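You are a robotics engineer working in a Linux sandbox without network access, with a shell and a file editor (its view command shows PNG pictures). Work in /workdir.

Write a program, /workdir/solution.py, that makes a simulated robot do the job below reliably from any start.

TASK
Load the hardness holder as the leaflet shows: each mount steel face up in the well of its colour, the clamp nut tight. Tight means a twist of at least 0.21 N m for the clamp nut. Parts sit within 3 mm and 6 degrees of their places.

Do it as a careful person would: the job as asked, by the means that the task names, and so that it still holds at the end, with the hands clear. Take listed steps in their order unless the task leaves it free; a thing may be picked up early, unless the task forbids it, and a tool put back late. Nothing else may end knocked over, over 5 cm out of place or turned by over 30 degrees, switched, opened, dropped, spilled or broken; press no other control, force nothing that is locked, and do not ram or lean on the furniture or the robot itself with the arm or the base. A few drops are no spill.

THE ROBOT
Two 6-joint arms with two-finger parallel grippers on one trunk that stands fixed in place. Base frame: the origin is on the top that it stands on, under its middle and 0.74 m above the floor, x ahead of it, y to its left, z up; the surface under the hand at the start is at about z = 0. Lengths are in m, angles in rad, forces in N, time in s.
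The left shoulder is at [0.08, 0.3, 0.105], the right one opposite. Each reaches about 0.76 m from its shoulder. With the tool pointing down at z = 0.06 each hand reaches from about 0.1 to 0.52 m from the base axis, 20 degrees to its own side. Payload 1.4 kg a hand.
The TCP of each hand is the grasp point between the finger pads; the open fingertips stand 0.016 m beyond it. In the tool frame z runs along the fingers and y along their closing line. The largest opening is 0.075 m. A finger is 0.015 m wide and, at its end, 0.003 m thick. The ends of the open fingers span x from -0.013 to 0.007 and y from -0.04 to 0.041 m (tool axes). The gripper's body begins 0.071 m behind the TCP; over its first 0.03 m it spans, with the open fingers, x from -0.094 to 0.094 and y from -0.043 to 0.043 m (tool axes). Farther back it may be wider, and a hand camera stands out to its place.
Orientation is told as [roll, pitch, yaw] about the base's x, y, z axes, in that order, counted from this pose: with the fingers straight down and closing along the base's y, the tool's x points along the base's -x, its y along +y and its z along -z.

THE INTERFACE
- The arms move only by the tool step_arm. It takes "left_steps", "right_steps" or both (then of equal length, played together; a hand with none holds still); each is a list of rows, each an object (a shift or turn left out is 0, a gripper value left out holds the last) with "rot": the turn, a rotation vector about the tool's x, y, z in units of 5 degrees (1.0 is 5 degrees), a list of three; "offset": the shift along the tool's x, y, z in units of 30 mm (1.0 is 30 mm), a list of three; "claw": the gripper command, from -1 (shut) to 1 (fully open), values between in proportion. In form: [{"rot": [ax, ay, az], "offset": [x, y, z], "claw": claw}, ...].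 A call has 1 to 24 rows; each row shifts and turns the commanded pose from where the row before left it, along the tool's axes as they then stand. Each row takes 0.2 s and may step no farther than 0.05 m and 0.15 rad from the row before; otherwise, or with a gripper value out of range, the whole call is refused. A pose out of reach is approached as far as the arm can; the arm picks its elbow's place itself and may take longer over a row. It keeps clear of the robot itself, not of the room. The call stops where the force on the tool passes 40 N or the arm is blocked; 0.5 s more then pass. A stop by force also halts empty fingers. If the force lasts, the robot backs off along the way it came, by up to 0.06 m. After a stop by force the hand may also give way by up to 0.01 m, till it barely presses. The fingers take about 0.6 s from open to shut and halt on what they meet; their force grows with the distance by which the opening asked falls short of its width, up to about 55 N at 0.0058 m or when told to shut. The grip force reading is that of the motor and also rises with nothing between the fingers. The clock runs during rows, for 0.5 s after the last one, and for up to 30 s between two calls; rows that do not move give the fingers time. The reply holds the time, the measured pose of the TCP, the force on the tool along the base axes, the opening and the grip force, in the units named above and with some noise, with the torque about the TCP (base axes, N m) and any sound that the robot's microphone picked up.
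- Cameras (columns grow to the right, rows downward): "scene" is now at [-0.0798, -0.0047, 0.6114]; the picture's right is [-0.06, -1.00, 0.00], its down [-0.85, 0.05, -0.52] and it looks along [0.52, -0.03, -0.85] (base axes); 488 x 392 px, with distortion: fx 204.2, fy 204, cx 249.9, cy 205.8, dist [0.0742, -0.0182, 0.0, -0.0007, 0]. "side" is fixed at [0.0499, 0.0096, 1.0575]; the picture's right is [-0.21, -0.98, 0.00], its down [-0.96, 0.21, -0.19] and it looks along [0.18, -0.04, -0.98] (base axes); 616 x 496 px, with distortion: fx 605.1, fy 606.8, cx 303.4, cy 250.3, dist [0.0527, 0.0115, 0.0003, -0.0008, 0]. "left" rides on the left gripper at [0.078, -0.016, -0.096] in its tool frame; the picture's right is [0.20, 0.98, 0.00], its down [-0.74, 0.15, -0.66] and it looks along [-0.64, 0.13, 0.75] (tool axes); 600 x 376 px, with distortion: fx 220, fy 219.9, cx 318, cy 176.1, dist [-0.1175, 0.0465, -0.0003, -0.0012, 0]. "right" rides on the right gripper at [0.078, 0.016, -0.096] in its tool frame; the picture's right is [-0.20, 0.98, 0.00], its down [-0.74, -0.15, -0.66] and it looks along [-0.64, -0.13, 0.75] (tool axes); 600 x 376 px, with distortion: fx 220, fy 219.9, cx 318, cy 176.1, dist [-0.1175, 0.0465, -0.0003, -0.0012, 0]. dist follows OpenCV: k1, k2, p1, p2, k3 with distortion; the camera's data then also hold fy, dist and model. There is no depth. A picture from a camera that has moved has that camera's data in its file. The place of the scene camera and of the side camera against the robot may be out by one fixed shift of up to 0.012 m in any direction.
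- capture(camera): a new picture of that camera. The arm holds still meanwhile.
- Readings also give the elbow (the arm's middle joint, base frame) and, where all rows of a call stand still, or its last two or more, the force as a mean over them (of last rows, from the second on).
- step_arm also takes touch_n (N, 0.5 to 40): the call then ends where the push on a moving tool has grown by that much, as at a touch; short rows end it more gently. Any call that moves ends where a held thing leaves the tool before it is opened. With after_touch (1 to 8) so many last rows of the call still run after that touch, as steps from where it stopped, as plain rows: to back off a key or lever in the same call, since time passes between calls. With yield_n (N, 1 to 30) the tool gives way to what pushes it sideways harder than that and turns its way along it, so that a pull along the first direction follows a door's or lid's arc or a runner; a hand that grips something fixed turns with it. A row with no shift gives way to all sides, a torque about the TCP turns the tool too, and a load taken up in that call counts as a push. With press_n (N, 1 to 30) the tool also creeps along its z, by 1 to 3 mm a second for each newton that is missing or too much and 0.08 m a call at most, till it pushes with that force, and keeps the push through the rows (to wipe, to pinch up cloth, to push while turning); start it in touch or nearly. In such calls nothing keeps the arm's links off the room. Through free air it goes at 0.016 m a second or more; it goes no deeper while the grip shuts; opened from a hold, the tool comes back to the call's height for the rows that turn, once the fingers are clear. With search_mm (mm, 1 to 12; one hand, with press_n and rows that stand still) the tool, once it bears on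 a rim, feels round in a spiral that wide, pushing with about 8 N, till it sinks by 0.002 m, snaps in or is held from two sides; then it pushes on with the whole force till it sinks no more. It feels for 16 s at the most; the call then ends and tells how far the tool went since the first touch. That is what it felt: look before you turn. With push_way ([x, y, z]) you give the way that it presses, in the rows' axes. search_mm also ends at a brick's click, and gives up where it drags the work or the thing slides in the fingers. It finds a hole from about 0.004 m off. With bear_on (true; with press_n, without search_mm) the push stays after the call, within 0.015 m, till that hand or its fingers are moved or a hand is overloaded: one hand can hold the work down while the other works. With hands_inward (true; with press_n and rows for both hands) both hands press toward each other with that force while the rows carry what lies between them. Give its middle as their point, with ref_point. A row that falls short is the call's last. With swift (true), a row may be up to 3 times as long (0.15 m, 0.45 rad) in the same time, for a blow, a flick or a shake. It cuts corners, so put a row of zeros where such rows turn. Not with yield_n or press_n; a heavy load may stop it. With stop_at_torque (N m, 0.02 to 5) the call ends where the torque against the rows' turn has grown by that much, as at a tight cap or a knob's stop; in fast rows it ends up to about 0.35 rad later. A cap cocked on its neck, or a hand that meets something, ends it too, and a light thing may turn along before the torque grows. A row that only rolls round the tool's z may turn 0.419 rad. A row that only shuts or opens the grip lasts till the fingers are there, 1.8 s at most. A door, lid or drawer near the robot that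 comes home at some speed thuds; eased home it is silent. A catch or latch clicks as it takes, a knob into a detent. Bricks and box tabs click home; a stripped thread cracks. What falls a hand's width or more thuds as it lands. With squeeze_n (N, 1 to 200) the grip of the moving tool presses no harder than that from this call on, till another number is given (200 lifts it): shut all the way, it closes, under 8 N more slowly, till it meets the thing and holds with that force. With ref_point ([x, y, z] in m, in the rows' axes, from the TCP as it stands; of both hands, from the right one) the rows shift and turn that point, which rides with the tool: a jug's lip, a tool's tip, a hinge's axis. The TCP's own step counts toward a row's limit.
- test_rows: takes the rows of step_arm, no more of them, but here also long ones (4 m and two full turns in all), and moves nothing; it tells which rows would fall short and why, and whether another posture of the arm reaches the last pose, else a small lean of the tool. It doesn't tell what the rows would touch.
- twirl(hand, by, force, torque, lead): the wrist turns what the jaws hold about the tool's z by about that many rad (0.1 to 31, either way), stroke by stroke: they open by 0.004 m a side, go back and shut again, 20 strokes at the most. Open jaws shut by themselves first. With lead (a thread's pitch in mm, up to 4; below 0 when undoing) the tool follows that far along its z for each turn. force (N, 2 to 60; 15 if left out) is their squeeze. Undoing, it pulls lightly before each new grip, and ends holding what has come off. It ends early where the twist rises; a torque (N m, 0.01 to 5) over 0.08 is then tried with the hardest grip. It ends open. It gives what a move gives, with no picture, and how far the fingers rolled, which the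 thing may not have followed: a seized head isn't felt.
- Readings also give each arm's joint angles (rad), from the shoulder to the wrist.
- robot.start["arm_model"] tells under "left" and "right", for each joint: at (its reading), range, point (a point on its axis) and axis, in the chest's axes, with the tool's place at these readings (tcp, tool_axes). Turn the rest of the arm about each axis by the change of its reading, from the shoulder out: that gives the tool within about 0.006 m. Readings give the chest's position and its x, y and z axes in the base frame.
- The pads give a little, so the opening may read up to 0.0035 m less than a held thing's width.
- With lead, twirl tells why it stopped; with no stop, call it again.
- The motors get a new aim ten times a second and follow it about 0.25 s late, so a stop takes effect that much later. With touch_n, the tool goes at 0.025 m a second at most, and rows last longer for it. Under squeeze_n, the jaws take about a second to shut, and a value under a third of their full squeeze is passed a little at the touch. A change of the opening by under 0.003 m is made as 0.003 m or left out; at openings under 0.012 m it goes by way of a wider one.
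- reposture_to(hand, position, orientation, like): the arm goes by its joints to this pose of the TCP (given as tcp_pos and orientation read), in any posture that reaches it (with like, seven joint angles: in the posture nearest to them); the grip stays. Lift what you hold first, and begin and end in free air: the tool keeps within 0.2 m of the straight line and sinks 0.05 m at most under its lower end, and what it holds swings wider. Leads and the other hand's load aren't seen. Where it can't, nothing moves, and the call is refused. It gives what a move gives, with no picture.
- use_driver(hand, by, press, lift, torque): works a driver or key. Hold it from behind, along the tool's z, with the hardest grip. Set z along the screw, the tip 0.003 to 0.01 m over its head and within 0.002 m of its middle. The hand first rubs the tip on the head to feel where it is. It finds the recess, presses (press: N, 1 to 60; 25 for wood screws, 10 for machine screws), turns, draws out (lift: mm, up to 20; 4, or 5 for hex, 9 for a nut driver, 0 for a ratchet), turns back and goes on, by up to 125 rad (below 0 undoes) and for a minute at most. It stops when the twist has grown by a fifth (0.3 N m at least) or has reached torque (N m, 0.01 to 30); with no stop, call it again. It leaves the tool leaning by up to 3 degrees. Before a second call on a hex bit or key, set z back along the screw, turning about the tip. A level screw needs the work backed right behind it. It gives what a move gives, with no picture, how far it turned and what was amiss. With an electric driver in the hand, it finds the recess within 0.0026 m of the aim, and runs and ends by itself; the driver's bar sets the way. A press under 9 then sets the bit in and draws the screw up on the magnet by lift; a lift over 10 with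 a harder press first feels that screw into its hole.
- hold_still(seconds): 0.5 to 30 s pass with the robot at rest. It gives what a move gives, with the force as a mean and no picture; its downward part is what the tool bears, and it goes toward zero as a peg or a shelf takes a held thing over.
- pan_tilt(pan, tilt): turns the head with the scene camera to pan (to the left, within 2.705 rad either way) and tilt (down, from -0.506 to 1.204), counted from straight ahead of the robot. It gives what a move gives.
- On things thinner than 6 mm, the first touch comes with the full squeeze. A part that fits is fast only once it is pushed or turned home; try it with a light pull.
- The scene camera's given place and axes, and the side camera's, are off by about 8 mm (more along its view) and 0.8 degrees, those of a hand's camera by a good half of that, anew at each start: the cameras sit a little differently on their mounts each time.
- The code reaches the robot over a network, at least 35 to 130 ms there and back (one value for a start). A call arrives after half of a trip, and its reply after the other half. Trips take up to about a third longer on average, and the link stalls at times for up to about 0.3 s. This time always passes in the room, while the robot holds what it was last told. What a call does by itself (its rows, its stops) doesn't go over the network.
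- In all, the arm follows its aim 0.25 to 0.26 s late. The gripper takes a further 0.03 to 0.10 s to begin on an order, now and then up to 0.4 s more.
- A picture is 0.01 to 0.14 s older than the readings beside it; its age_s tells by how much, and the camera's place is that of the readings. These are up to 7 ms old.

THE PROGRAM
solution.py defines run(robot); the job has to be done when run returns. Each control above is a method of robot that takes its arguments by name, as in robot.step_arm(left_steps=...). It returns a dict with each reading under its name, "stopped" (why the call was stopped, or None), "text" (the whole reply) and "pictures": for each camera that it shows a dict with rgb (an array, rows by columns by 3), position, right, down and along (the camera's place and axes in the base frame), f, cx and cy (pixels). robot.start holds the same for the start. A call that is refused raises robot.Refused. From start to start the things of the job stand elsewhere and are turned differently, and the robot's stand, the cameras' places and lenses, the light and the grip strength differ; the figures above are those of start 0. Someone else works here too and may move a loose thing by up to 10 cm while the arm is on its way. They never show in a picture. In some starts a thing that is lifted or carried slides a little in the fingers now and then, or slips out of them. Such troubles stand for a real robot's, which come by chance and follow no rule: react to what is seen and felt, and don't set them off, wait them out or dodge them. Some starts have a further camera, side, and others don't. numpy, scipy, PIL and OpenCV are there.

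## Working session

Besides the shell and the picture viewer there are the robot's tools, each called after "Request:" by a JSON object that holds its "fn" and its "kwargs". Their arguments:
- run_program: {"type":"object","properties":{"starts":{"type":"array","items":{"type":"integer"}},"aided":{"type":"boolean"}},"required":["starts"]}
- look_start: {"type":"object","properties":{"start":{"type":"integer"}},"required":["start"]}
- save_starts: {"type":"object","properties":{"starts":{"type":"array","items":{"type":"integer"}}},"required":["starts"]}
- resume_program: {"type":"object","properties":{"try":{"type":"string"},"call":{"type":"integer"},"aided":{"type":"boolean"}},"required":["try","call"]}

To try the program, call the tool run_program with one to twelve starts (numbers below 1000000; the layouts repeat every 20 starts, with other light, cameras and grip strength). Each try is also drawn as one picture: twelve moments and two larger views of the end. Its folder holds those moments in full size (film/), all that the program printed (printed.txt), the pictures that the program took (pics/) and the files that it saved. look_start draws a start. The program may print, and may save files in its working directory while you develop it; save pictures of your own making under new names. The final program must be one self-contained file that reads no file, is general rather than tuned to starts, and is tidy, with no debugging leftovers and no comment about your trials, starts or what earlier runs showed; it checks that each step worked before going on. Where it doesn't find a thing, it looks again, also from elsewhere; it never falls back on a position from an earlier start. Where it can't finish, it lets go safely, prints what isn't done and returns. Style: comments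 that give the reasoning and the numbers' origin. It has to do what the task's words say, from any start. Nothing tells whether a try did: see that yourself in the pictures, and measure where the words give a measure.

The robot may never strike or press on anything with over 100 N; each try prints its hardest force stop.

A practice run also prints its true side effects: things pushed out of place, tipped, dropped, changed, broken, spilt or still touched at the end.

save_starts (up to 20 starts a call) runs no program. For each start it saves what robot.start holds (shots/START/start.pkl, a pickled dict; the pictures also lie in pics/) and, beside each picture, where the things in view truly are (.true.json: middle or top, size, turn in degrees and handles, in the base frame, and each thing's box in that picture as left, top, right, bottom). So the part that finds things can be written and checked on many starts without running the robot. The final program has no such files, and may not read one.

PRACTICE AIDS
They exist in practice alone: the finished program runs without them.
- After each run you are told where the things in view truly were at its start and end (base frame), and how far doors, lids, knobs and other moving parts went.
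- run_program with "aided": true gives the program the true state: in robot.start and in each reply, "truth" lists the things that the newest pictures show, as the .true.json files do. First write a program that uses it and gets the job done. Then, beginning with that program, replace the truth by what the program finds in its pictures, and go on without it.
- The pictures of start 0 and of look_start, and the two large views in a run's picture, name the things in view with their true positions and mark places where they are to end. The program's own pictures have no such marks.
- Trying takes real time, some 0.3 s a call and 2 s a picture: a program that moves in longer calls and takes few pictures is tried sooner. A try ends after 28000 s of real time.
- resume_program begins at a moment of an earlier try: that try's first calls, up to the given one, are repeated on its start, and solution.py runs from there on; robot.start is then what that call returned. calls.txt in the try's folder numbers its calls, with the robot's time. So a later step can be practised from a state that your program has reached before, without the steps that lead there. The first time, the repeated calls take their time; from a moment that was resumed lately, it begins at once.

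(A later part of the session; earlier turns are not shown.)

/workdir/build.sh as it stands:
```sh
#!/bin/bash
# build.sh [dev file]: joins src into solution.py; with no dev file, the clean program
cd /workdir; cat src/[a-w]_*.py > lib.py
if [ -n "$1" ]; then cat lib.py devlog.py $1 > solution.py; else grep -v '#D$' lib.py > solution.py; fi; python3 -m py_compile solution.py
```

```bash
cd /workdir && cat res.py dev_res.py | head -40; awk 'length>100 {print FILENAME": "FNR": "$0}' src/*.py | grep -v '#D$'
```

```text
"""res.py RUN N [extra dev file]: build solution.py that resumes from the state saved at call N"""
import sys,pickle,base64,zlib,os,numpy as np
run,N=sys.argv[1],int(sys.argv[2])
if os.path.exists(f'runs/{run}/state_{N}.pkl'):
    st=pickle.load(open(f'runs/{run}/state_{N}.pkl','rb'));L=pickle.load(open(f'runs/{run}/log.pkl','rb'))
    H=[np.array(t['centre'])*[1,1,0] for t in L[0][1]['truth'] if t['name']=='holder base'][0]
else:
    H,S=pickle.load(open(f'runs/{run}/states.pkl','rb'));st=pickle.loads(S[N])
st.update(n=N,H=H)
open('dev_res.py','w').write("STATE = '%s'\n"%base64.b64encode(zlib.compress(pickle.dumps(st))).decode()+(open(sys.argv[3]).read() if len(sys.argv)>3 else ''))
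os.system('./build.sh dev_res.py')
STATE = 'eJy1enk8Vd3bPpFkSKLSrDSoNKhkytpKGTMUSTyGg8PBMR1HplSS+ZiPzCIiKRkys3aGJiUpohmJikISyfAe9up5n+f79PT2+34+v/OH097r7L3vde3rvu7rXqvTnDG2+9hmPt5MccZsJxKN7sI0ZopPH3E6kOzJTAavNY1MdhC1d3R1oDMZnHY2DpZMxmx0yGXhSHV0pbFOzPyKdcLFkWpjOX0PDTYVLKz0UK/fylIVjOnZoZIr7BXAJDG4aCRLG1cX5p+jDC4K2caaQmf++TMGuxOTscjB1d7JY6uphSONvNXelUq3IdFoJA8mg8+URrZwdHCh01wt6Mxo1rNnfslkzHGwJH4SzXq4H1OJ3ZwZwDzMFNdg1+DwY1KEGLMt6R5O5OlLZlnJMIMCiVEOBvseppaWlvoU6zPzR4ONzjQPUhLJaE7P9/yahRmYLtr5fWMituLBoUIV/VSMyRpmsB9mUhZQFk4/ibL4z+docPgzKauClFS3nLe82TbejyVYPHlVTEnC/R2WGmakDSm4mc8cYzvRODYi8v7gUGvVQr0dSVtdh6o8tss9yFr5TGF0OpCpfuJZXC5kEp1syQxkcNtQqaYUMtWSGcSY7UInk6msd+IyA/0cZ1cS1YbuwaTMZ11gQaKSaKypUpb/fbIU0X9OVYnbFT/jKEoRUGT6s37F4LJ0dDVnEUGDzZVFBAong8ec6kpGFKBwUeZQuBmc06eYFB4KL4X/z1dJmffnO6QI/AQdvxlsRLotx2npdpNgR0o+42Z0DtZ20tydZEXgSln7K1Q/1035DrJQSVN8K6hPc8BSPdXins8bqvJSmznGv6Hx2CM65NJ5rVVLbD7tOTp3SIH+1rJL6mirAsH1AeJJmwMpEkGULZStlG0UScouJe4rL4/kOq8WIlCgyP45fT4PMpXq6PZ3ALiIk/8lBFVtDUmKOy7h6urvwp7OS8ToETJOmdq/A8E4t/fJT6wprhN/U25T6YRnjpk4LFb+XrVk68wxxjaXGH8XmxiW6N1b1Wtl+oqi913h3m71TM/9vQoTfyHWPyEI2Nw9Xpgn+A8IeN0oNvT/oMDsmXP/JQB3akpHrXkv4c3+bUszBZLwU7E5onFmvwOAX+mWJ9MTSP3jg86GV7J4WOtR+4CG5qraEzPHrDiI8akK/n1pYjFVQvOfv01vaFZY/3VWdf2sGIXJXwKw3T7i3omLi/8JgDmVZGH3HwDMnPsvAWgGYL6q/lpsb4nzhqI7OThnBq9+7W8BUMV154/vrAm8ZQt7bSJHwicHFB/tPzhQ9fVT6PQxdheNL3mXoD9bbD6M3/W4jMNxQIEnKHJ/k+h8wPHLJEhaTY856ib8DwDm0siWf58+B+vMfzl5N0lG1NKOLMxP19tI/kASvlxiQuay3u9MnpEreT7zSz8WP2eD+6zBy5jXo7QOs2WjCj7EMR6Extc/N5EXteKHxs9fGb3e9L3qrs31Z0fK+MDXX759/niHnaE8/P+YvICVDc2FLmrtamNJFnWycWBBwOCY+Z5mAY3k4sICgqh57tH0StuTYypYGoWWJ1qXxKp50/ig09P4oIFf4dPqznh771MedtI+65rS6ELM4+4fmOhQ+m/gU1xhYiCb24tLP/XR2j+vHWee4D6il8oJZIlj7Mf4Jovwik6NZoWiPWXziyLZwOwlTVePLfqmMP4TfLR+wBPHaPa6W/tPgZzvMl2RLf+GD+UchZsSy6JH3P/79E/J9gRc/paHv+IIeOzdshtb+m79y94PvzP9FSHZvb2s8L+87+8M7nPG8vk/VMgGvasS75s5xiXR+OOxQ8oji6qrJg5YbbY4+06BJNfS2Xa2+qcF4s/p8+ozpiLK/5kafG4sU8SqDxaOx8m0aWrMRv/ipphN00JcBT/5wwkVjjx4uihgswpG/2GJpkkT5RAbqv1a/i9GiTyNGjr9G0n1G1WehWuYf8HLjo9s+MlPnukyabL4XMslN7vh5f8D11ssXEmChZvfTfXj67pWSub4u2Bs6IOO8R/jbL/8/AVXFqKsmM0l/2rDTvzEhimxsxFwb2F5HwcrMm1GdLapYAPELf/yGrjcSC6UmRdAeUZwj8jI0O6EZok951UwJ3PNR4PZ4ygj0elpcNHAv4HLAkBk8kyna9uEHL7qxbPzDRJKuN/mz1+v2+X9BiUtv228VfviEz50rd3x3vuH2FM9q7pvGWywkzjGj6Nx+TMiO8ozOxSuCLju6bk5UcV0ChRdqz34NydIQNc6w8mfQTDXgkqydxJ1cKXPKNTMNzeFRpAQsyQ4pIJFTnPxUJ8K5h+weRafWjlBQnSggkX8wGmGhOjH0zhF/Bqn3yPhf5IiVLiR6+v3gt9A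Um7fNZHu7k/YwisZV4dTHuL7BpSfG+ta4Ksb2cKbUx5iofOqPN6yxs1ASIzpblvc8UuP/0F3G+wGZuakrWGJTQYU2vf/iWTQvyBJZhkbRxrLYU83QXOpJBe66YzB/ne5+je6z3j3OfY2NJI1ebolcmVwkmj2/9tgUUgzvRRtpvth2XiWeDJnoGJwu1AcXamW02T+16eWrvTrPVSai+2c+TzGOzyFc1U6yomOYQ6FzGqzHKz/vUcJVFJd33fJeZKFx4JvO+yNh3X/TF50jP0Y/52kZnBaOTrSfxFu8Ca6zqTgPXz0W0iJ5Y7/CJeDSvpZqLM0uIhXb1ZfVmXK0UbDLvxRcSvmxTksSUgrTYjuj7WNfE28+v4cdkHD99M9gQgs13HL5UTdSEzhQ7C/7ys3XPbTcYlLwcm43KbncgVCaXiEdKbeVmo0nvXw1CgsdMVrz/CWjW2MwIkpOFFZ3eM/w+AiprAdzRf/j2/sP77/HCf6ROd/uSNLVbbPVrOjJKxvx1NJBUsvy17HzMx94zhDK/AThdu66u424m+ld/o+sA3GI1brlgS8syHuyGFNcmI1y5mcItNFlTHbypFmQf4X5KelKyF++jNb0Wrm040Tx+yKRGtJd6Q5u/7qcoJnKeiybNxr+r15MtGLI9nY/2J+tHk97t3K7fg5r9Fti0evYkUNI/ItYyU4+4uFkvVcDfijDRNd/IXB+E0oqWm3LIqY3xwbB1NWa+vEane5zEkzgm/MSg9rmo3TL/gV3fbQx+2ROaa3JHGp3CIJ/G40zi1rE04k+y9ExSxHWOydZzvGE2fvYS3Ri8kAaVLAYBVebu8zKmTSi4UMvdA3jGnHc85UXCSX2GI7xN9m86VcxXfM1enumluOq2mnM8tu98+E7s9kcJMcLCiOtJlmnYtVrRxpLj8JegkR9B1e25w9ezEtXNC421q4/Syu86Wz6v3NYDygUalPW+ICfr9CSvq1gDsmn2vlFMwTjen2uiVzlRphRy6uEHItdcIs7RM8AwX8sQtSVZF92YFYbduSVo7cCLy4iE/mWzYPTvfPjb6ny/KOG1MZMnzz8WepfkFrKiXxQ2rSDKWr6zF/45yzt1qPYqpnGYbMUhf8qyU8Ldy5CPsGH5h+HD6I81lPHrRdL4lnH557+pm6FKZzaMUHjnod7NIVB5/sg8dxr+PpopcyxQku8LBcD4lmwwLgZ3RaorFkBvF9gUJsbE9rQhatfvkM4PeoT7oTb0K/tUIKbrO6QOeStJxXuh2wM2V45HFhCUwq7g0R39oGt0Zt9+Kf9ANO3JET3rusgeAbRwe3E4XQu8R0R9DGzVDtonvpNs4KwKS9vGZ0rATuS0iIq7bFQUAuSfB2hhNcssR+fPXkdnh476U0nzOe8IaQQA0N5sANwooZa1ang3qtSy/tipxAe9PbbX88SoUuobpU8YZIcCp0u+4WgyS4QTzBWLcgCy5WDDnUfCIZHusTdT6xzhvmoPjB4pJH8QvYsTn8wBbn6IAHdqxYdOVyB+TL3zscyVUF7McGzuTLN4A8sm5NxuFbkKfvk7BzQSGwSamsSTmaBqaM7yayC+WBVJtssXmDN+GcK1u3G/mnwZFqGXXlwLtAiJ6yLFfKA/Cbrzn6/XEUNB0aI4Er8VBcZozPKC4XzukSVB8UKILmL3grO0SDwMtNVD/l5EvQ9JtlsuH1FFi8dxP7/vXJILrkGc27HoL5BQ9nCebWwPZ1UMDCLRQyEP7f+Yj4G7bLBHzetwnr46hdn8y1EvddsXz3wNab8Fasj4XqzjdwVH9gfHvGeRCq07qygHsI+szK5d3N0wDObH7t1vGkDJ4y1vB46H0PrGg8+KRdpxYmGzwtDD44CUiLi898ZFyAy96EwvQgU3DwxuuCydN5IL5JT//dyTtwuVXhlaaFFUDvid7n5tU0sCcywvjZBS9g8FHDlK0nEn6o+hDq3HYJXGLznLhT/hy0XfwibVkaCb4/HhOZHC6HHxF/9iD8u1D85760yumni2G2jbOcTlpDUOfpWDnr5kvQd9wkci3lMrgaQfmiHtgGC4yXUj8G3INZb0m03Kdp4NDDA3TG13LoU/pmSvZ9HVi/6axu83YOfMrmdWnntlRQv81SOlEoEZA2vhLZ9OYMPMWzw6Qg8S548mihE/fpG3BJHHjix0iDr8K5SK4DKeBmymQL+7JqcKti9IL1+ij45Kz7vMqwHnhRL8Fg1tcI8CqwS4XTrRI8Q/x/n0fwJwzhn4rizxdI++awpwV0DvO3PM4uBwG1s8z2WLrDCm9lrQoJF/jiyPbyqvJYoBx3/erCoMcgexgT4lucBPcwHZ0bV/iAxjU20Gk4FtpRKaKJ/Geh+vzBENMHQVDv5d498ovoIJnDoenDwWJAf3JQ9ciVS3B1uvvn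5KYgUPbtRoWWkAe4MLB/SrPyNOyckps0/yQH3li5tDkK5gHGXYmC2u/3oJGetlBcNgWkoPz1RPzHEX9yEf4fUfx72fqGpFayY6cDi7JpJQyY0rDKH1oZgWE567IjPoXANyh5P+nEOXBDFHqsYb2PzkLVR262xcB+zTmuh6sqYMncGlraUhdgvDBeqWlfLlh89nKZw2t9MGssVvaWZTqIXezmkh2cAdu6NAffNI0COf+0t8yLkYDsa/YmPT0Rnjf2oeWuTAWUe/qXl4NcsDsxg4PP+jSgjExsrAi9B7cg/bmO8tfpKMH/WsSfZoR/BIrfVu1L7JgyE2RSYwrs+/zgxrinR5dGGUIXyiVOsWJryDPn4Zz0Bh9wnJzWdMt2D/C742YawBsBpUVL6Z6fVUHxJZmmyZxDYEuLibY6myow6wi69hbagIudMV6MCAswPnfLLbX+A1C9f12LpK8lqO0sz00V9oM7W7I4+htPw8rF/PRz8q5wZVocj0K8F+Cas6I3WNUAHEb6yYn0JwTlbzzi/wnEnxaE/xUU/5FQl7pHH1vAQ3L/xqrA87Blh/pG3s4g+DDTt9roohTgaKGQk3JtAcX+WsEF/2KwfrblH9/VLeHzU8a3613IMNlhbG7MsBdUFBBY1LfMC5o3xG66dtIIXKtYKr6g3BZs1sqdm6kmBcVSHKpdV0dBn8KFESdKg2C1m+nnVe0hQHQXp7F2hy7YYlOrMFbtCHmR/icmE/rpgfRHGOVvK+L/e8QfjxiEvxURv216WXzoKh5s3LZ05ZnlPnDw7kPxt4bR0OpK9WmB8HNAbPyB4eP5F8GLq5Ux/vM9IK/S829f3E9A4ReDu2U+BwJ+/N1Skd5YMFExGvZa6xKMOz4Qdk7mFIgflrx2K4cKJr7fL0r46Auga7eeOFcc3OG16NKH0Sa4cMXs3kfVUcCS1s8wXU2HT8uJ+tWC9F8E6ecjpD8aKH9PI/7nWhP8id9J4M9nR8T/LOf76CJJfizIeeS+5M4AGCauaf22JgLW9JmfVtkfAq7yU7L5jBKBUOOY96E5EfANM/Bjv2QqSKm28z7bVQa6347y9vDcBDz9G8N6WDqk913iW0nZWfi0CmiDpYpwKOu9aRuvHVAqY7o/9bwCOzjzVraY1kJusuyelHxzoIzq7wVUvzyQ/u9C+pmH9Kcc5S8n4v8uxB+xegL/cBS/onFCeujWbHA/1i6+4Gk4NBb4Fnt6QSzgKi6oCutQhONq185r9piA+XfO+63eZQdI+JHQV0lnIaM7K0C0Owg88PNTbbmsBO9L3dGZX+QHPpRlnF9heho0VvTXRfkfhyZue69tO3oOsgmH048e9wF5W5Q47n8+A+OQf3iTQ9Tftah++SP934/0sxvpT7olkb8CiP9OiD/RCP9uFL+mjbpQ6J000F/avUjo2SUY/qW5c3H6XsB7tdeAJk+Bu0bWlXfiHrDMaGBdqnwo+H7c+2GdRCS0XHyfdn8hGZzd+GYoj90D1DycZXpByBG66p94GKUaDtKjsr9f3RsCtrlQbh8+EgMsRXfQZRsPQGXkf4RrCP+Qgurvj/rlhPTfFulnLtIfXZS/txH/9T4S/NFH+Pei+O1GP1XmvOsCn/WsqqYMA2H2YIx7ZLchtGwnL/UquQTkv0Zf7mq+Bncb8NxvEgwG4aKmUjlDFsC9x5xmstoLvsa+lTSuzYCfh72ML+xxBY9uxCrbD9YAIyluxXla4ZAyKeIvkp8GryD/poz8jx3yD7Ntifpri+rXC6T/S5B+DnIS+lOWS+TvNcR/GcSfYoT/CIq/rOaA2O1Sf3Dq/kSqcgs7VLqQUdx1gQY7F6nqD+3RBg0hJ47oz04C0uHO9RkprQqH9xxVPnrcGRTMXrIOTzEHahtCHUy/noQq9tZhRvNjocnJ0NZR3mAwO/m7EMcJKvRdTPhPEeTfpj4Q/scK+Qd/VH9NUP26g/R/HOmnF9KfNSh/96sT/BdA/Jk3QOBvUE/Eb2V6+P5FcwbgXja4cFDJGSj3qdxbWxIHS5ufko6Sj4O9UgUGJl1XgGx5tQnfcy+odvVAdsQqZ3BSxTQt47UtTNK0YUYZRcESbdWQwLWh0DvwvNmaGw7AGPnnY8h/aiL/NihO+B9r5B/sUf2dj+rXI6T/5kg/e5H+cKH83Yn4b4L4o4Dw50HxJy/RsGNTvgSCn3bbHcq2Bw+ajZYfXuEI3wdmLcJkXeDwPBPpcW8nsGQsyr7eRRMGqyRdlDpjCWTO6weSBUjAxnF/avhOCii2J/Or0h1hG/L/+sg/30f+8zrybwXI/3Ah/3AJ1d+JeUT9Wor0PxPppx3Sn/sofx0R/0sRf37gfx7F37y5LUmGVA+4zMf7XX1s4ZFcjm1VncnABcoMsuc4AeilvkXn4hlQ0NbL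vkjRC6RvlFa+5poB8kb26FqEVYDI8f0cXy5dBEqof9mK/L8k8s83kf/0Rf4tB/mfIeQfFqD6K11J1K8f+v8A6ecsN0J/hFH+NiL+X0f8GUX4L0DxN6x5uv/QggeAw/PLwI5BF7gocy/XgKYb/PZVZxNFUxbk7l2xJD6KDuYkno8JU78B8zYnmpTyFgABE8Udr9JPw2bUf+1H/cu2NsL//4H88wrkP1uRfyMj/9OK/AOPG1F/+VH9mu1P6P9mpJ93kf7QTIn83YP4/xnxh4rwl0Dx3+PeKyo2MgqMzzhuWtfiDe5iWmVeajQo5XOM3L7JHshcXnkzLZYJfA4XFRWlhAE2k6Ewu/tGsAP1j02o/zoVSvQv3JGE/w8dI/xzsh/hP6WRfzM7SPifA8g/CKH6W4HqFxPpP/UdoZ+ySH9mo/y9jfhvU0Xwh4nw7zxNxH8l66x5smY1uKNskrvFMRSONh0Qc1seATbqFN37FuIHC7qc5bKKy2BCVMOc4+bVsAD1v62of9zWR/Rfl1H/4jhI+P8+5J/zkf+URv7t0zfC/4TcJPwDWzlRf883EfXrNtL/a0g/FZH+BA4T+duA+J/FdmiGPy6KBP7SKkT8bTs1OnZP3gUe4bMTiz/fgp9Ou3i1fC8Fk4NrIvmtzwHetx2nPM9GghDUvzuj/teokugfA4qI/muTuPxM/9KO/L8Y8s8y1wn/+dCF8G9GVwn/Y4j8wzVUf5cMEPVLHOn/TWVCP7UOEPoz1Urk7yLE//W+BH+MHxH4e6L4fTLljoSuewqGXrhKFK1+AB+fNAoICoqGTjYjXH2r/cFqtP5Qi/r3c6j/HUb94zPUfy1H/QsQIfz/Kg/CP69F/jMI+Tc35H/MkX/4iOrvQVS/SpD+p6cR+vkA6c9YApG/X7MJ/s9C/OlE+Feg+FvIXvWZom/Ak/pQk2V36OBZg67bQ6EkmIfWT7ryifWHxAyif7+uS/S/wah/FE4m+q/IVKJ/uSJD+P85yD+3I/+ZJUT4NyXkf/J3Ef6BhOrvWh2ifs1xIvT/MdLPH/oTiPI3GPFfBfHHypvAn36XiJ9PQGCMIvkafFgqeXtX1k1gitZ/TqL1k9to/SEM9e8th4j+Vxr1j91cRP81TiH6l3Dk/9MtCP+cgfwnBfm3vcj/PE8i/IM0qr9pqH7lIf1vMib0c5MmoT/nUf6GdBH8/2RL8EfsAYE/zzIifv9LhZcnpNoBsQTs/G8bHD+WcTVlDsvmF33ELu/ctDj4xgusraPKZMziEc4XtHT8SUETLsV1N2OvfTBmF0U3O7a1mFgO5LMg2ZNpJFMnKulfl6enF27z5d9+75C8jpmPC5ZvaYrBkrfsVBtoKSXWgnnRTUju5J+to/7vMq7VyQ5ug8a7eGvZ9fe3LvTgPLNHr0XFdOGXe28Llh/tx5qS0gejDWvxmx3bxBKEqnHGq2ecKQN62HNcq6Vw9ls8+MkJQ0z0Hdo9cXC0t3EgUX8R9eaARU8fjBRi49mDjzTNI7Cxk7aV9Ggi6l/FqRNfny356i6ubWvXMqLfj83bpF3smbET01u9PUk2tQdPcFsRk+FRi/tozFp/m+st/ubS12P6sV14ouBu/xCuanx4/rXwQ6ve/duy9u/vwrnv381Mk8XYZnm/6ll8EGcz3qqEN++YiT+AyeCc+T9mWtPbirb87GxsDE4q2YrOtBVg/VuD3XY+6+u3d6awv2712C7++aX/XzalbFf+Ms7N5cFCvGP1eJJe28Op/4xz3U8v/d8dqZ5O1SnTsrPYOfKBTKWESCzqaTvfmkEGZuvpnpF/OgT7oqdIflYUjV1ZBs5rNWvjldzvB94vPIlLlLGfgLIp+PJvS/VKFkbjqgtvpmokROLv3pWKzpGNxIO9Hr04ye0/8yJsJX4axI/9KLUu/WUqfe+wRDYF6vkv7bjqhh1OYyNlGNtO3qDSDdX4nAOXg0rl+vG/QbLzX285zLpl25ETR3MMP+AO3HpcJyIeYzc2dTl5LE/GeBfWpbrWPcVjOjqPlSZn4+lX2L6EWo0Tt5Rj3VIFy2acFF/L624r/6+Ysx4gQnCCA21G8dxouD/96SNutO+XlxIbT9cxtCGFEcdniUvVfjmtvJMiud/ZPuBdN9a95KxrwsZVfJMtpzKwS0eqILXyGZ6arzUQdTQfP9hDW6ZpgKalw7ploO0h1l9jpq3uL5nENvzlrvboYczQRe5yWs8uXHl2R7LM6uD/c/Npr1zJtRssMruEJAunvPPEORXXLaRNOeEXcXpA44QnPlTeF1Q21Y8LbZQxdR11wa1ThiKKXzrhBxn88WPCdEy/sIejZerH5pMtaSZi85+G+mPL6VnV5vNR6kH4HgGBzX9UmOFGDXtcsltCcLUYr1t1SblYKUkhcXBTFsYXpdlN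3hiHD/XRmBtfGGDsh7eIzT9ngvHxkCOmfIIxf8s2QysPf4x6rWuNnpgZtn2Cy2h7EwmPHg6/bFVuhxvzt97Z7rkTt83JO7gAW4b56IsPzC8SxrmjxzgUBByw2OL72uQyb7wvR0EoZngZxuc7RHWuXYNLGN+JNRHZid2A1nFeU8XQsHHK11HKAHvG3OtonamPnzq/Nq2sTJ94RTY/n+pft5rWrLittJNeDGrCri5Z8SId8O3a9iW7sgAGeCwyfgRCgM2lNQUnqGQ4evdN9/GaPAjzm7w4lWlQhjtrZdQbf8BTXvDA3tIPqL2+0f2Hji08qtkt2hF5Dh4bZpa3LgmF/JGGFi9XHIG3el/fT7CTglHOKTZ+jwyhbuYnNWE9I9DK1hUjPagHtiw/qbzW2QSqWpQ+i7Egg0hhkdyz0iFwy0uNLZVyRmBVwyJD3x2WkOw36rz9gi7QsapbU61EgodFCnWqL3jAWhR/40jCg6O7PwHxnq0nqamPoPjBT+fPzH0BBR/wGR4I8Id1C4qjNVdlwT7bVtmx6hJoNyFRLHeyAgS8izbQ8WKARxM21PzoeHC3VXcvqT8dsulO2LCbJgMnvefa1X3V4OOAUig7x07w6nud2sNiB6jc96FfKvIs2NWS9fjQmRMgaCJB5bljBIxTNV5l8coOfHbYmUCbtIK6pU7Pwx/lwZdGYoa6d71Bu823wfQWM3BOS8w/b+gUzBrNKs+MCAbzEP47UPxHitbHJE0uxjgUG6+myT6B89bYZV+pp8ElZfOe5thdBzkubiWVjheByLIk5fGSIShW+0WymVQHBmO8Rw/3uwCetxK8bI6xYN+DEaqAXTgYjU68OGZRAJ6MlawiX1GHLyxeXKMcOwjNW+/fCDPzhY739f3vdoXApoYFi9hGQ0FU+o5DSvYKQO3cwrk2/oFw3TBlbswKLzB5vt1c2zYdhDCppuEvfcB6uKxVpDgSeA9YF/TwHgcMxJ+NCP9ejIj/PsdYeOzCEdChuiZ8w9FgQO+5f2W8KwYqNH5ki7S9AB7w0nmSPOtg5xMlgbonzfBIXMJYj1EEFFmQVVEpaAm6d3C9fscVCqcM801W1TyGBq9b75aNm8HD2/VOLJ4wBiIx8QaSL5jAf1xJgfNrAkgr6ZtDHUqAG0xMbq8b1YMTlwNSF0iFgS/3zFcdp2UCU97vucKmiXD7fbaeqpwb0Gh7L0erfzps07J8+ph2Cloh/i9B/FkpSuAvr0bEn397/SPFBbXAf8fCwude3iCfsYmyMlcT1DrFB/GEKsGUj5LSqk+d4IaXsdhhxQooFr90PW/Xbsgzr6LmgY8mPFD1PF6g0AkuPqsg9C1EAzQYyTPl5V2gRj6p3XuOHjTQdy5hfx8L2AbeCOuYewPHSXZJ7cOuYMvGl8v3LVgOW5QXdGY0UwDZhb126UIyfGM+PuF75hyYG7JY7mVWNVRdab3PsUcdfEX5W4v4z4H444nwd0fxP1gkTv9j/Duo4R/Lis+ig46Ac8pX+s/Cg7LtvtsGg2CRhO294WUkqHZi/+0FtjFA0HFb3JOTweC4Y/xAyE57IKU5oul8eAUUdJgjMrckD6gnOHD5DhtB96jzbWO2EUDH+uvlRgE66Gq8srH54SgIVsjHJFa5weVZnpOWPlRYbVS9dKWmJ+h8Ktv1tcsHUFq1HGhcdNil/mR+TDEOq5D+9KL8TUf8l0P8yUH416H4vSMfL6wq9weSa+xuDDAZ0D89lfFazABUi9bIGQ4awIxmRQcZEhlIlQ1hrpwa0FLs+Jb8ff7wo0X5vD8a1wD3Uck3R46vAdiZPe699RqQpHXhlA7fOoDbdO0cFTsGGJ8jezVE18BQP1/RV85bQMWhHuOjvVZgf12/G7x8AMp/lRdp5FoHsGCFhKPiyuCgolfdt6Paf+qnC9KfhSh/qxH/3akEf+YGEvhLo/gHVAVfTuk/Btf4363TWpACeRJ0dSKP0OHZXkX36rpDsONMUQdDiw7P174r9TqUDpRjXkw9EVSEDKGlUyS7KYWHnx70FH2zgr5yC9gOdZvBzxtaCx6160Nq19hjxVlfFIQoiVNbTBSh+ybQ/pbLF8qQLekK3n5QabK+dN5jGwjvsfnU52+EbHsUlo/c3g25kf4HIv3srSH0ZxTlbxTivwriDwPhz4fiz+egZhxO5sE6OdSlk5sTwbGt8y9rBx2Hne3Pmd/FDIGyUce6BXNiwB/rW5c+57YCQfPZkm59OQK09+uy1wh6gjYrEFX0/jRU/LzszO5Cf4Bbx72seyAD92lZ9jdvOAh0X3rAp+NycOe8eU69IxrQvyFJZ3AyFhbT9czEYsKBQbDesxX+un/Wrxak/9lIP42R/qxD+VuL+H8b8Wc0nsD/DYof8MQ7Xf3Ig7GXq1ZQcwzgmPD8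UaqLA/j8au8CM4/zQCq+emFtnj8onhq3aC9wBR+WvTIouJMEPgneE5IJS4B2nt+0e3RywCn2Be6HVrjDhjfHgfgrb1Dy9Xvvh/0KsK3ey7lWWx28ck08pnn2GFjzWqBUqu06CAttq3nicwoaoPpbj+oXH9L/5Ug/b8YR+qOK8jcb8d8f8YeK8OdD8e9VuFpnxhsIGp+bO7Ox64KLmUvVTOfZwLjYM1KnRDZBnwO4Y8YKFXAkw0PaNP4g7LN4QvK9fhg+7t5WpXJYBLyoLskr5NWC2cO3zS4oOsON1ss97qlRoZ2hmvE2b1ew512xTfMldTjCzj+/ftcBGNyRHih13xn88A/jh4n6+6N+DSD950f6KYz0ZxfK39eI/xIdBH++IvxbUPwqYRUSerK+4O588olbeZ4gzCfi+Zq58iBpnvdXobXb4aVKsy2ikjqAJhquPVmvD8o05DOK966Fbf2mDBWdtqpNp7MU2DOcoP6qybREIxLYaqasMv+kHRQ//j7TqwyAYHVKLbvMAWhjdXCt7wQdCCH/44D8wySqvz/q1wqk/w5IP62Q/vzIX3bE/0HEnyyEfx2KX1U5+E3U3CpQnn8jqGlcG/Jrid8xOGsE3SaWhzyWSwUvPgc/635sB/sDjO6LL1GGbFcx9Re9+oB/j4LB7oOeUEw2WrtVNhiyvd4zOLvtLIjDYuKWv7aF259fdBMzPAr846tqyiOOg3rk38aR//nyjfAP61D9felL1C9HpP/vkH4mIv3RQfm7G/H/POJPBML/OYrf4oO4Qe5Ze7BjeTAz5wA/CBOwW3XM4AgM5uQLtVcSg3vsJAsaDgaBGwHMjaOCSlB29veLnmxOoLP9xlUJTBgquwU+y12mDD7uDZ98FUQHtQssU70rA8ChKu/F4hJOMAL5z07k3xpsCP+TtI3wD42o/gqg+uWF9D9bmdDPJqQ/P/LXD/E/D/GnW5PAnxfFn6HTMqKz8QTI4G+/9/nNPsgB6sJu2DOgVyfVrm6HOPi8YLJRSSUPbJ97+vqWpwYg/7nb944jJODZbmIeucwaXnMtlDhwJBAG7FRJuPLcG2xS1sj/dvwYPIT8syryn07Iv/3wP4eQf1BB9Xc/ql83kf5bIP3sRfqjhfI3B/HfFfEnEuEfi+LfpEFpjE67AAYKHlhKO4tC6rXgvJo5dGjyOrKy4zAAg8KdYgI3LaHoyJTu9lBjeE4vqMks4SjIH+YWevuaBMccuSp3X3CBBmt6r3+6SAHPkP+XQv75FvKfF5B/++F/jiP/II3qrzGqXyNI//uRfg4g/XFB+cs/RPDfE/GHC+H/EMUvv3Xr2vGpfJZfsn0oSNWAL6Gv6KopJsg8znxmO88ezvalLOMXIQPDq2ry4q628OVK8aXLhK+CFcYtbtQtF2AYONdrQPMEu1D/EoD8/1vkn88h/znVT/i3g8j/VCL/sFGcqL9rUf2iIv0vQvrZh/SHP5DIX3nEf0vEHzuEf38wEf+ogVQ+5XQhYKfvDRV1MAcf9i6mrLcxA2arL2y2uO4GVKxH1OYK0uHIrJ1aJQ6pwLJxuYlRch6o/HD0goGzNVRH/Vcw6l9S8gn/j5kS/tkK+c83yL/Rkf9pwgn/oE4m6u8JVL/eIP2/P0Do5w6kP5Uof3/w/wDiz3OEPzeKf/dQ1H5qxyjwkeuq5Ug1hzY8fKtaOkgwYbcbm7MEy/cGLrj16XAQEC+8WaOS4QPbJ77Mf/nQHjBQ//gU9V9NMUT/8gr5/9VLCP/sifynD/Jv+jaE/zmsTfiHdFR/81D9kkD6PwvppzzSnx/5O4L4n4D4w76PwJ+E4n9iaJa4K6cYhHhVqmvG0IGJ64aRx9pecEWQ9PPOPDOwKc37c3VlHrwWfFa3XbAAiqL+1wD1jxvGif7r2H2if4lD/t/kh39G/vPUZsK/OfYS/oc+TPiHzaj+UlD9skX6v7qD0M88pD9dX4n8XYT4r434cxnhL4fit9y7fd6GpmrQUXlK2kXtBuwg32svSioCsZeEgaHzEQA2UKq+8FmCpah/l/iD6H8PpBD9Yy4/0X+Fov5lAvn/1cg/PzMn/GcuO+HfPJD/8UH+wQHV34+ofgGk/+5IP9/qEvqTifJXDPH/EeLPSzqB/1sU/8vM5WNF4Q0gebim6866GngnQokNjNDB62hjK6evx4E6Wn/AUP9eF030vxtQ//ge9V8tqH9Zifx/+wThnx8j/1mP/NtED+F/xJB/WKlI1N8BVL8KkP4XIv18jvTnR/4eQfznDiT404/wv4jiZwgG1VmfawaTsWxfJU86QXUzrfP9xu7AB62fpKP1hyuVRP++CvW/XKh/PIP6r82of6FeJfy/IfLPK5H/TED+LQz5n7ynhH/AUf31R/XrI9L/pUg/f+iPNMrfDYj/mZkE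f6wiCfxL44j4deuvODndbAZO0fKtVTV5wAit/2Si9ROVQWL9IU2T6N8/of73LeoftVD/xb+P6F+CAgn/n478czjyn/bIv2ki/6OH/MNmVH+tUP2KQ/r/HulnFNKfH/krsp7g/wsmwZ9jpgT+tij+rhrpnLHRRzNbTbZO7Gxstjem/7j9cj21M7N1FvfO65hUmdLXSEoU7t3g8vlAezmxKH7yVzsIQUqqcx+c2U1uuoudusehkZfag3ukm0k0xnbhcUMezsyj/dgi3ba2rs212PpZi1R2H6zGvBqOCSo/tMONayzSS3ne4oHXM9Y2LSO2WGz9fr2D8PddIPx3d4HaqaVGTpz12MnUE2sn9PqxfjY/ctFheUyrOkKON6MHlxIflUi7XIutCjaJSZvqwv/Yr8o5EN6F33EL3O3HXY2tOBFwNHjdL3aBbONYcU8vTN9InSjTF8TZfPsvWwvp4acVn61ZdE8RI7Z5bJNZv9JyJTM4SDR7pgY7g92BqSk8i8Gu+i87X7+3t9R3aHqJvukfWzTTD3Xd+j90rw6L'
def nut_truth():
    t = [t for t in TAP.truth if 'nut' in t['name']]
    return str(t and (t[0]["centre"][2], t[0]["yaw"], t[0]["tilt"]))
def job_run(self):
    self.set_up(); arm = self.arm
    def show(tag):
        r = arm.reply
        print(tag, TAP.n, 'lag', (arm.aim - arm.q) * 1e3, 'q5 %.1f' % (arm.q[5] * 1e3), 'F', arm.force, 'T', arm.torque * 100, nut_truth(), 'gap %.1f' % (arm.gap * 1e3), r[arm.hand + '_grip_force'], r['stopped'], [l for l in r['text'].split('\n') if 'sound' in l or 'mean t' in l])
    p, R = arm.pose()
    # free air: friction of the wrist
    yaw = spin(R @ DOWN)
    for k in range(3):
        yaw -= .03; arm.follow([arm.solve(p, turn(2, yaw) @ DOWN)[0]], free=False, rest=3); show('free')
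    print(arm.reply['text'])
    arm.set_fingers(0, squeeze_n=50); arm.send([{}] * 4); show('shut')
    for k in range(40):
        rows = [{'rot': [0, 0, np.degrees(.015) / 5]}] + [{}] * 3
        arm.aim = inverse(*[f for f in (chain(arm.aim)[0], chain(arm.aim)[1] @ turn(2, .015))])[0]
        try: arm.send(rows)
        except Interrupted as e: print(e)
        show('turn')
        if abs(arm.torque[2]) > .55: break
    arm.set_fingers(.05); show('open')
Job.run = job_run
src/d_arm.py: 198:                 hidden &= (points[:, 2] < COVER_SEAT - .001) | self.world.hidden(view.p, points, [cover])
src/d_arm.py: 314:         """Turn the commanded pose about the tool's z, which leaves the joints' leads as they are."""
src/e_track.py: 146:         starts = [best_shift([view], part, pinch + swivel @ (part.p - pinch), swivel @ part.R, slides,
src/f_find.py: 43:         inner, outer = (tuple(np.round(way * r).astype(int)) for r in (radius - .004, radius + .008))
src/f_find.py: 62:         leans = (.3, .5, .8, 1.2, np.pi / 2) if part.kind != 'pin' else (.5, .8, 1.05, 1.3, np.pi / 2)
src/f_find.py: 108:         checks = [refit(other, world, part, (p, R), .0007 * np.eye(3), [], (2, 2)) for other in others]
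src/f_find.py: 117:     """How well (0 to 1) what is seen there suits the part, all round its outline and on its face."""
src/f_find.py: 147:         fit.score *= np.mean([likeness(seen, world, part, fit.p, fit.R) for seen in [view, *others]])
src/f_find.py: 296:         merit = ((seen * (np.clip((inner - outer) / .25, -1, 1) - np.minimum(uneven / .25, 1))).sum(1)
src/g_plan.py: 159:     likely = np.unravel_index(cost.ravel().argsort()[:min(np.isfinite(cost).sum(), 400)], cost.shape)
src/g_plan.py: 162:     cost = cost[likely] + pose_costs(arm, place[likely], tool[likely], 2 * part.radius + .006, [part])
src/h_job.py: 30:         pins = {part: Seat(part, hole, FLOOR, PLATE[4]) for part, hole in zip(world.pins, PIN_HOLES)}
src/h_job.py: 225:         """See in these pictures or two more whether a part sits at its place; if not, it is lost."""
src/h_job.py: 247:         """Whether these parts are all right. If `strict`, a mount has to show plainly that it is."""
src/h_job.py: 263:                 part.seated = bool(part.steel) and abs(spin(part.R)) < np.radians(4 if strict else 5)
src/h_job.py: 288:         """Before another go at a part: drop what was held against it, and clear a neighbour away."""
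src/h_job.py: 297:                         for other in self.world.loose() if other.p is not None and other is not part}
src/h_job.py: 617:         """Bring the open fingers round the nut, turned back for a stroke. Gives that stroke's yaws."""
src/h_job.py: 643:         """Turn the nut by small steps in a hard grip. False if the stroke ends before it is tight."""
```

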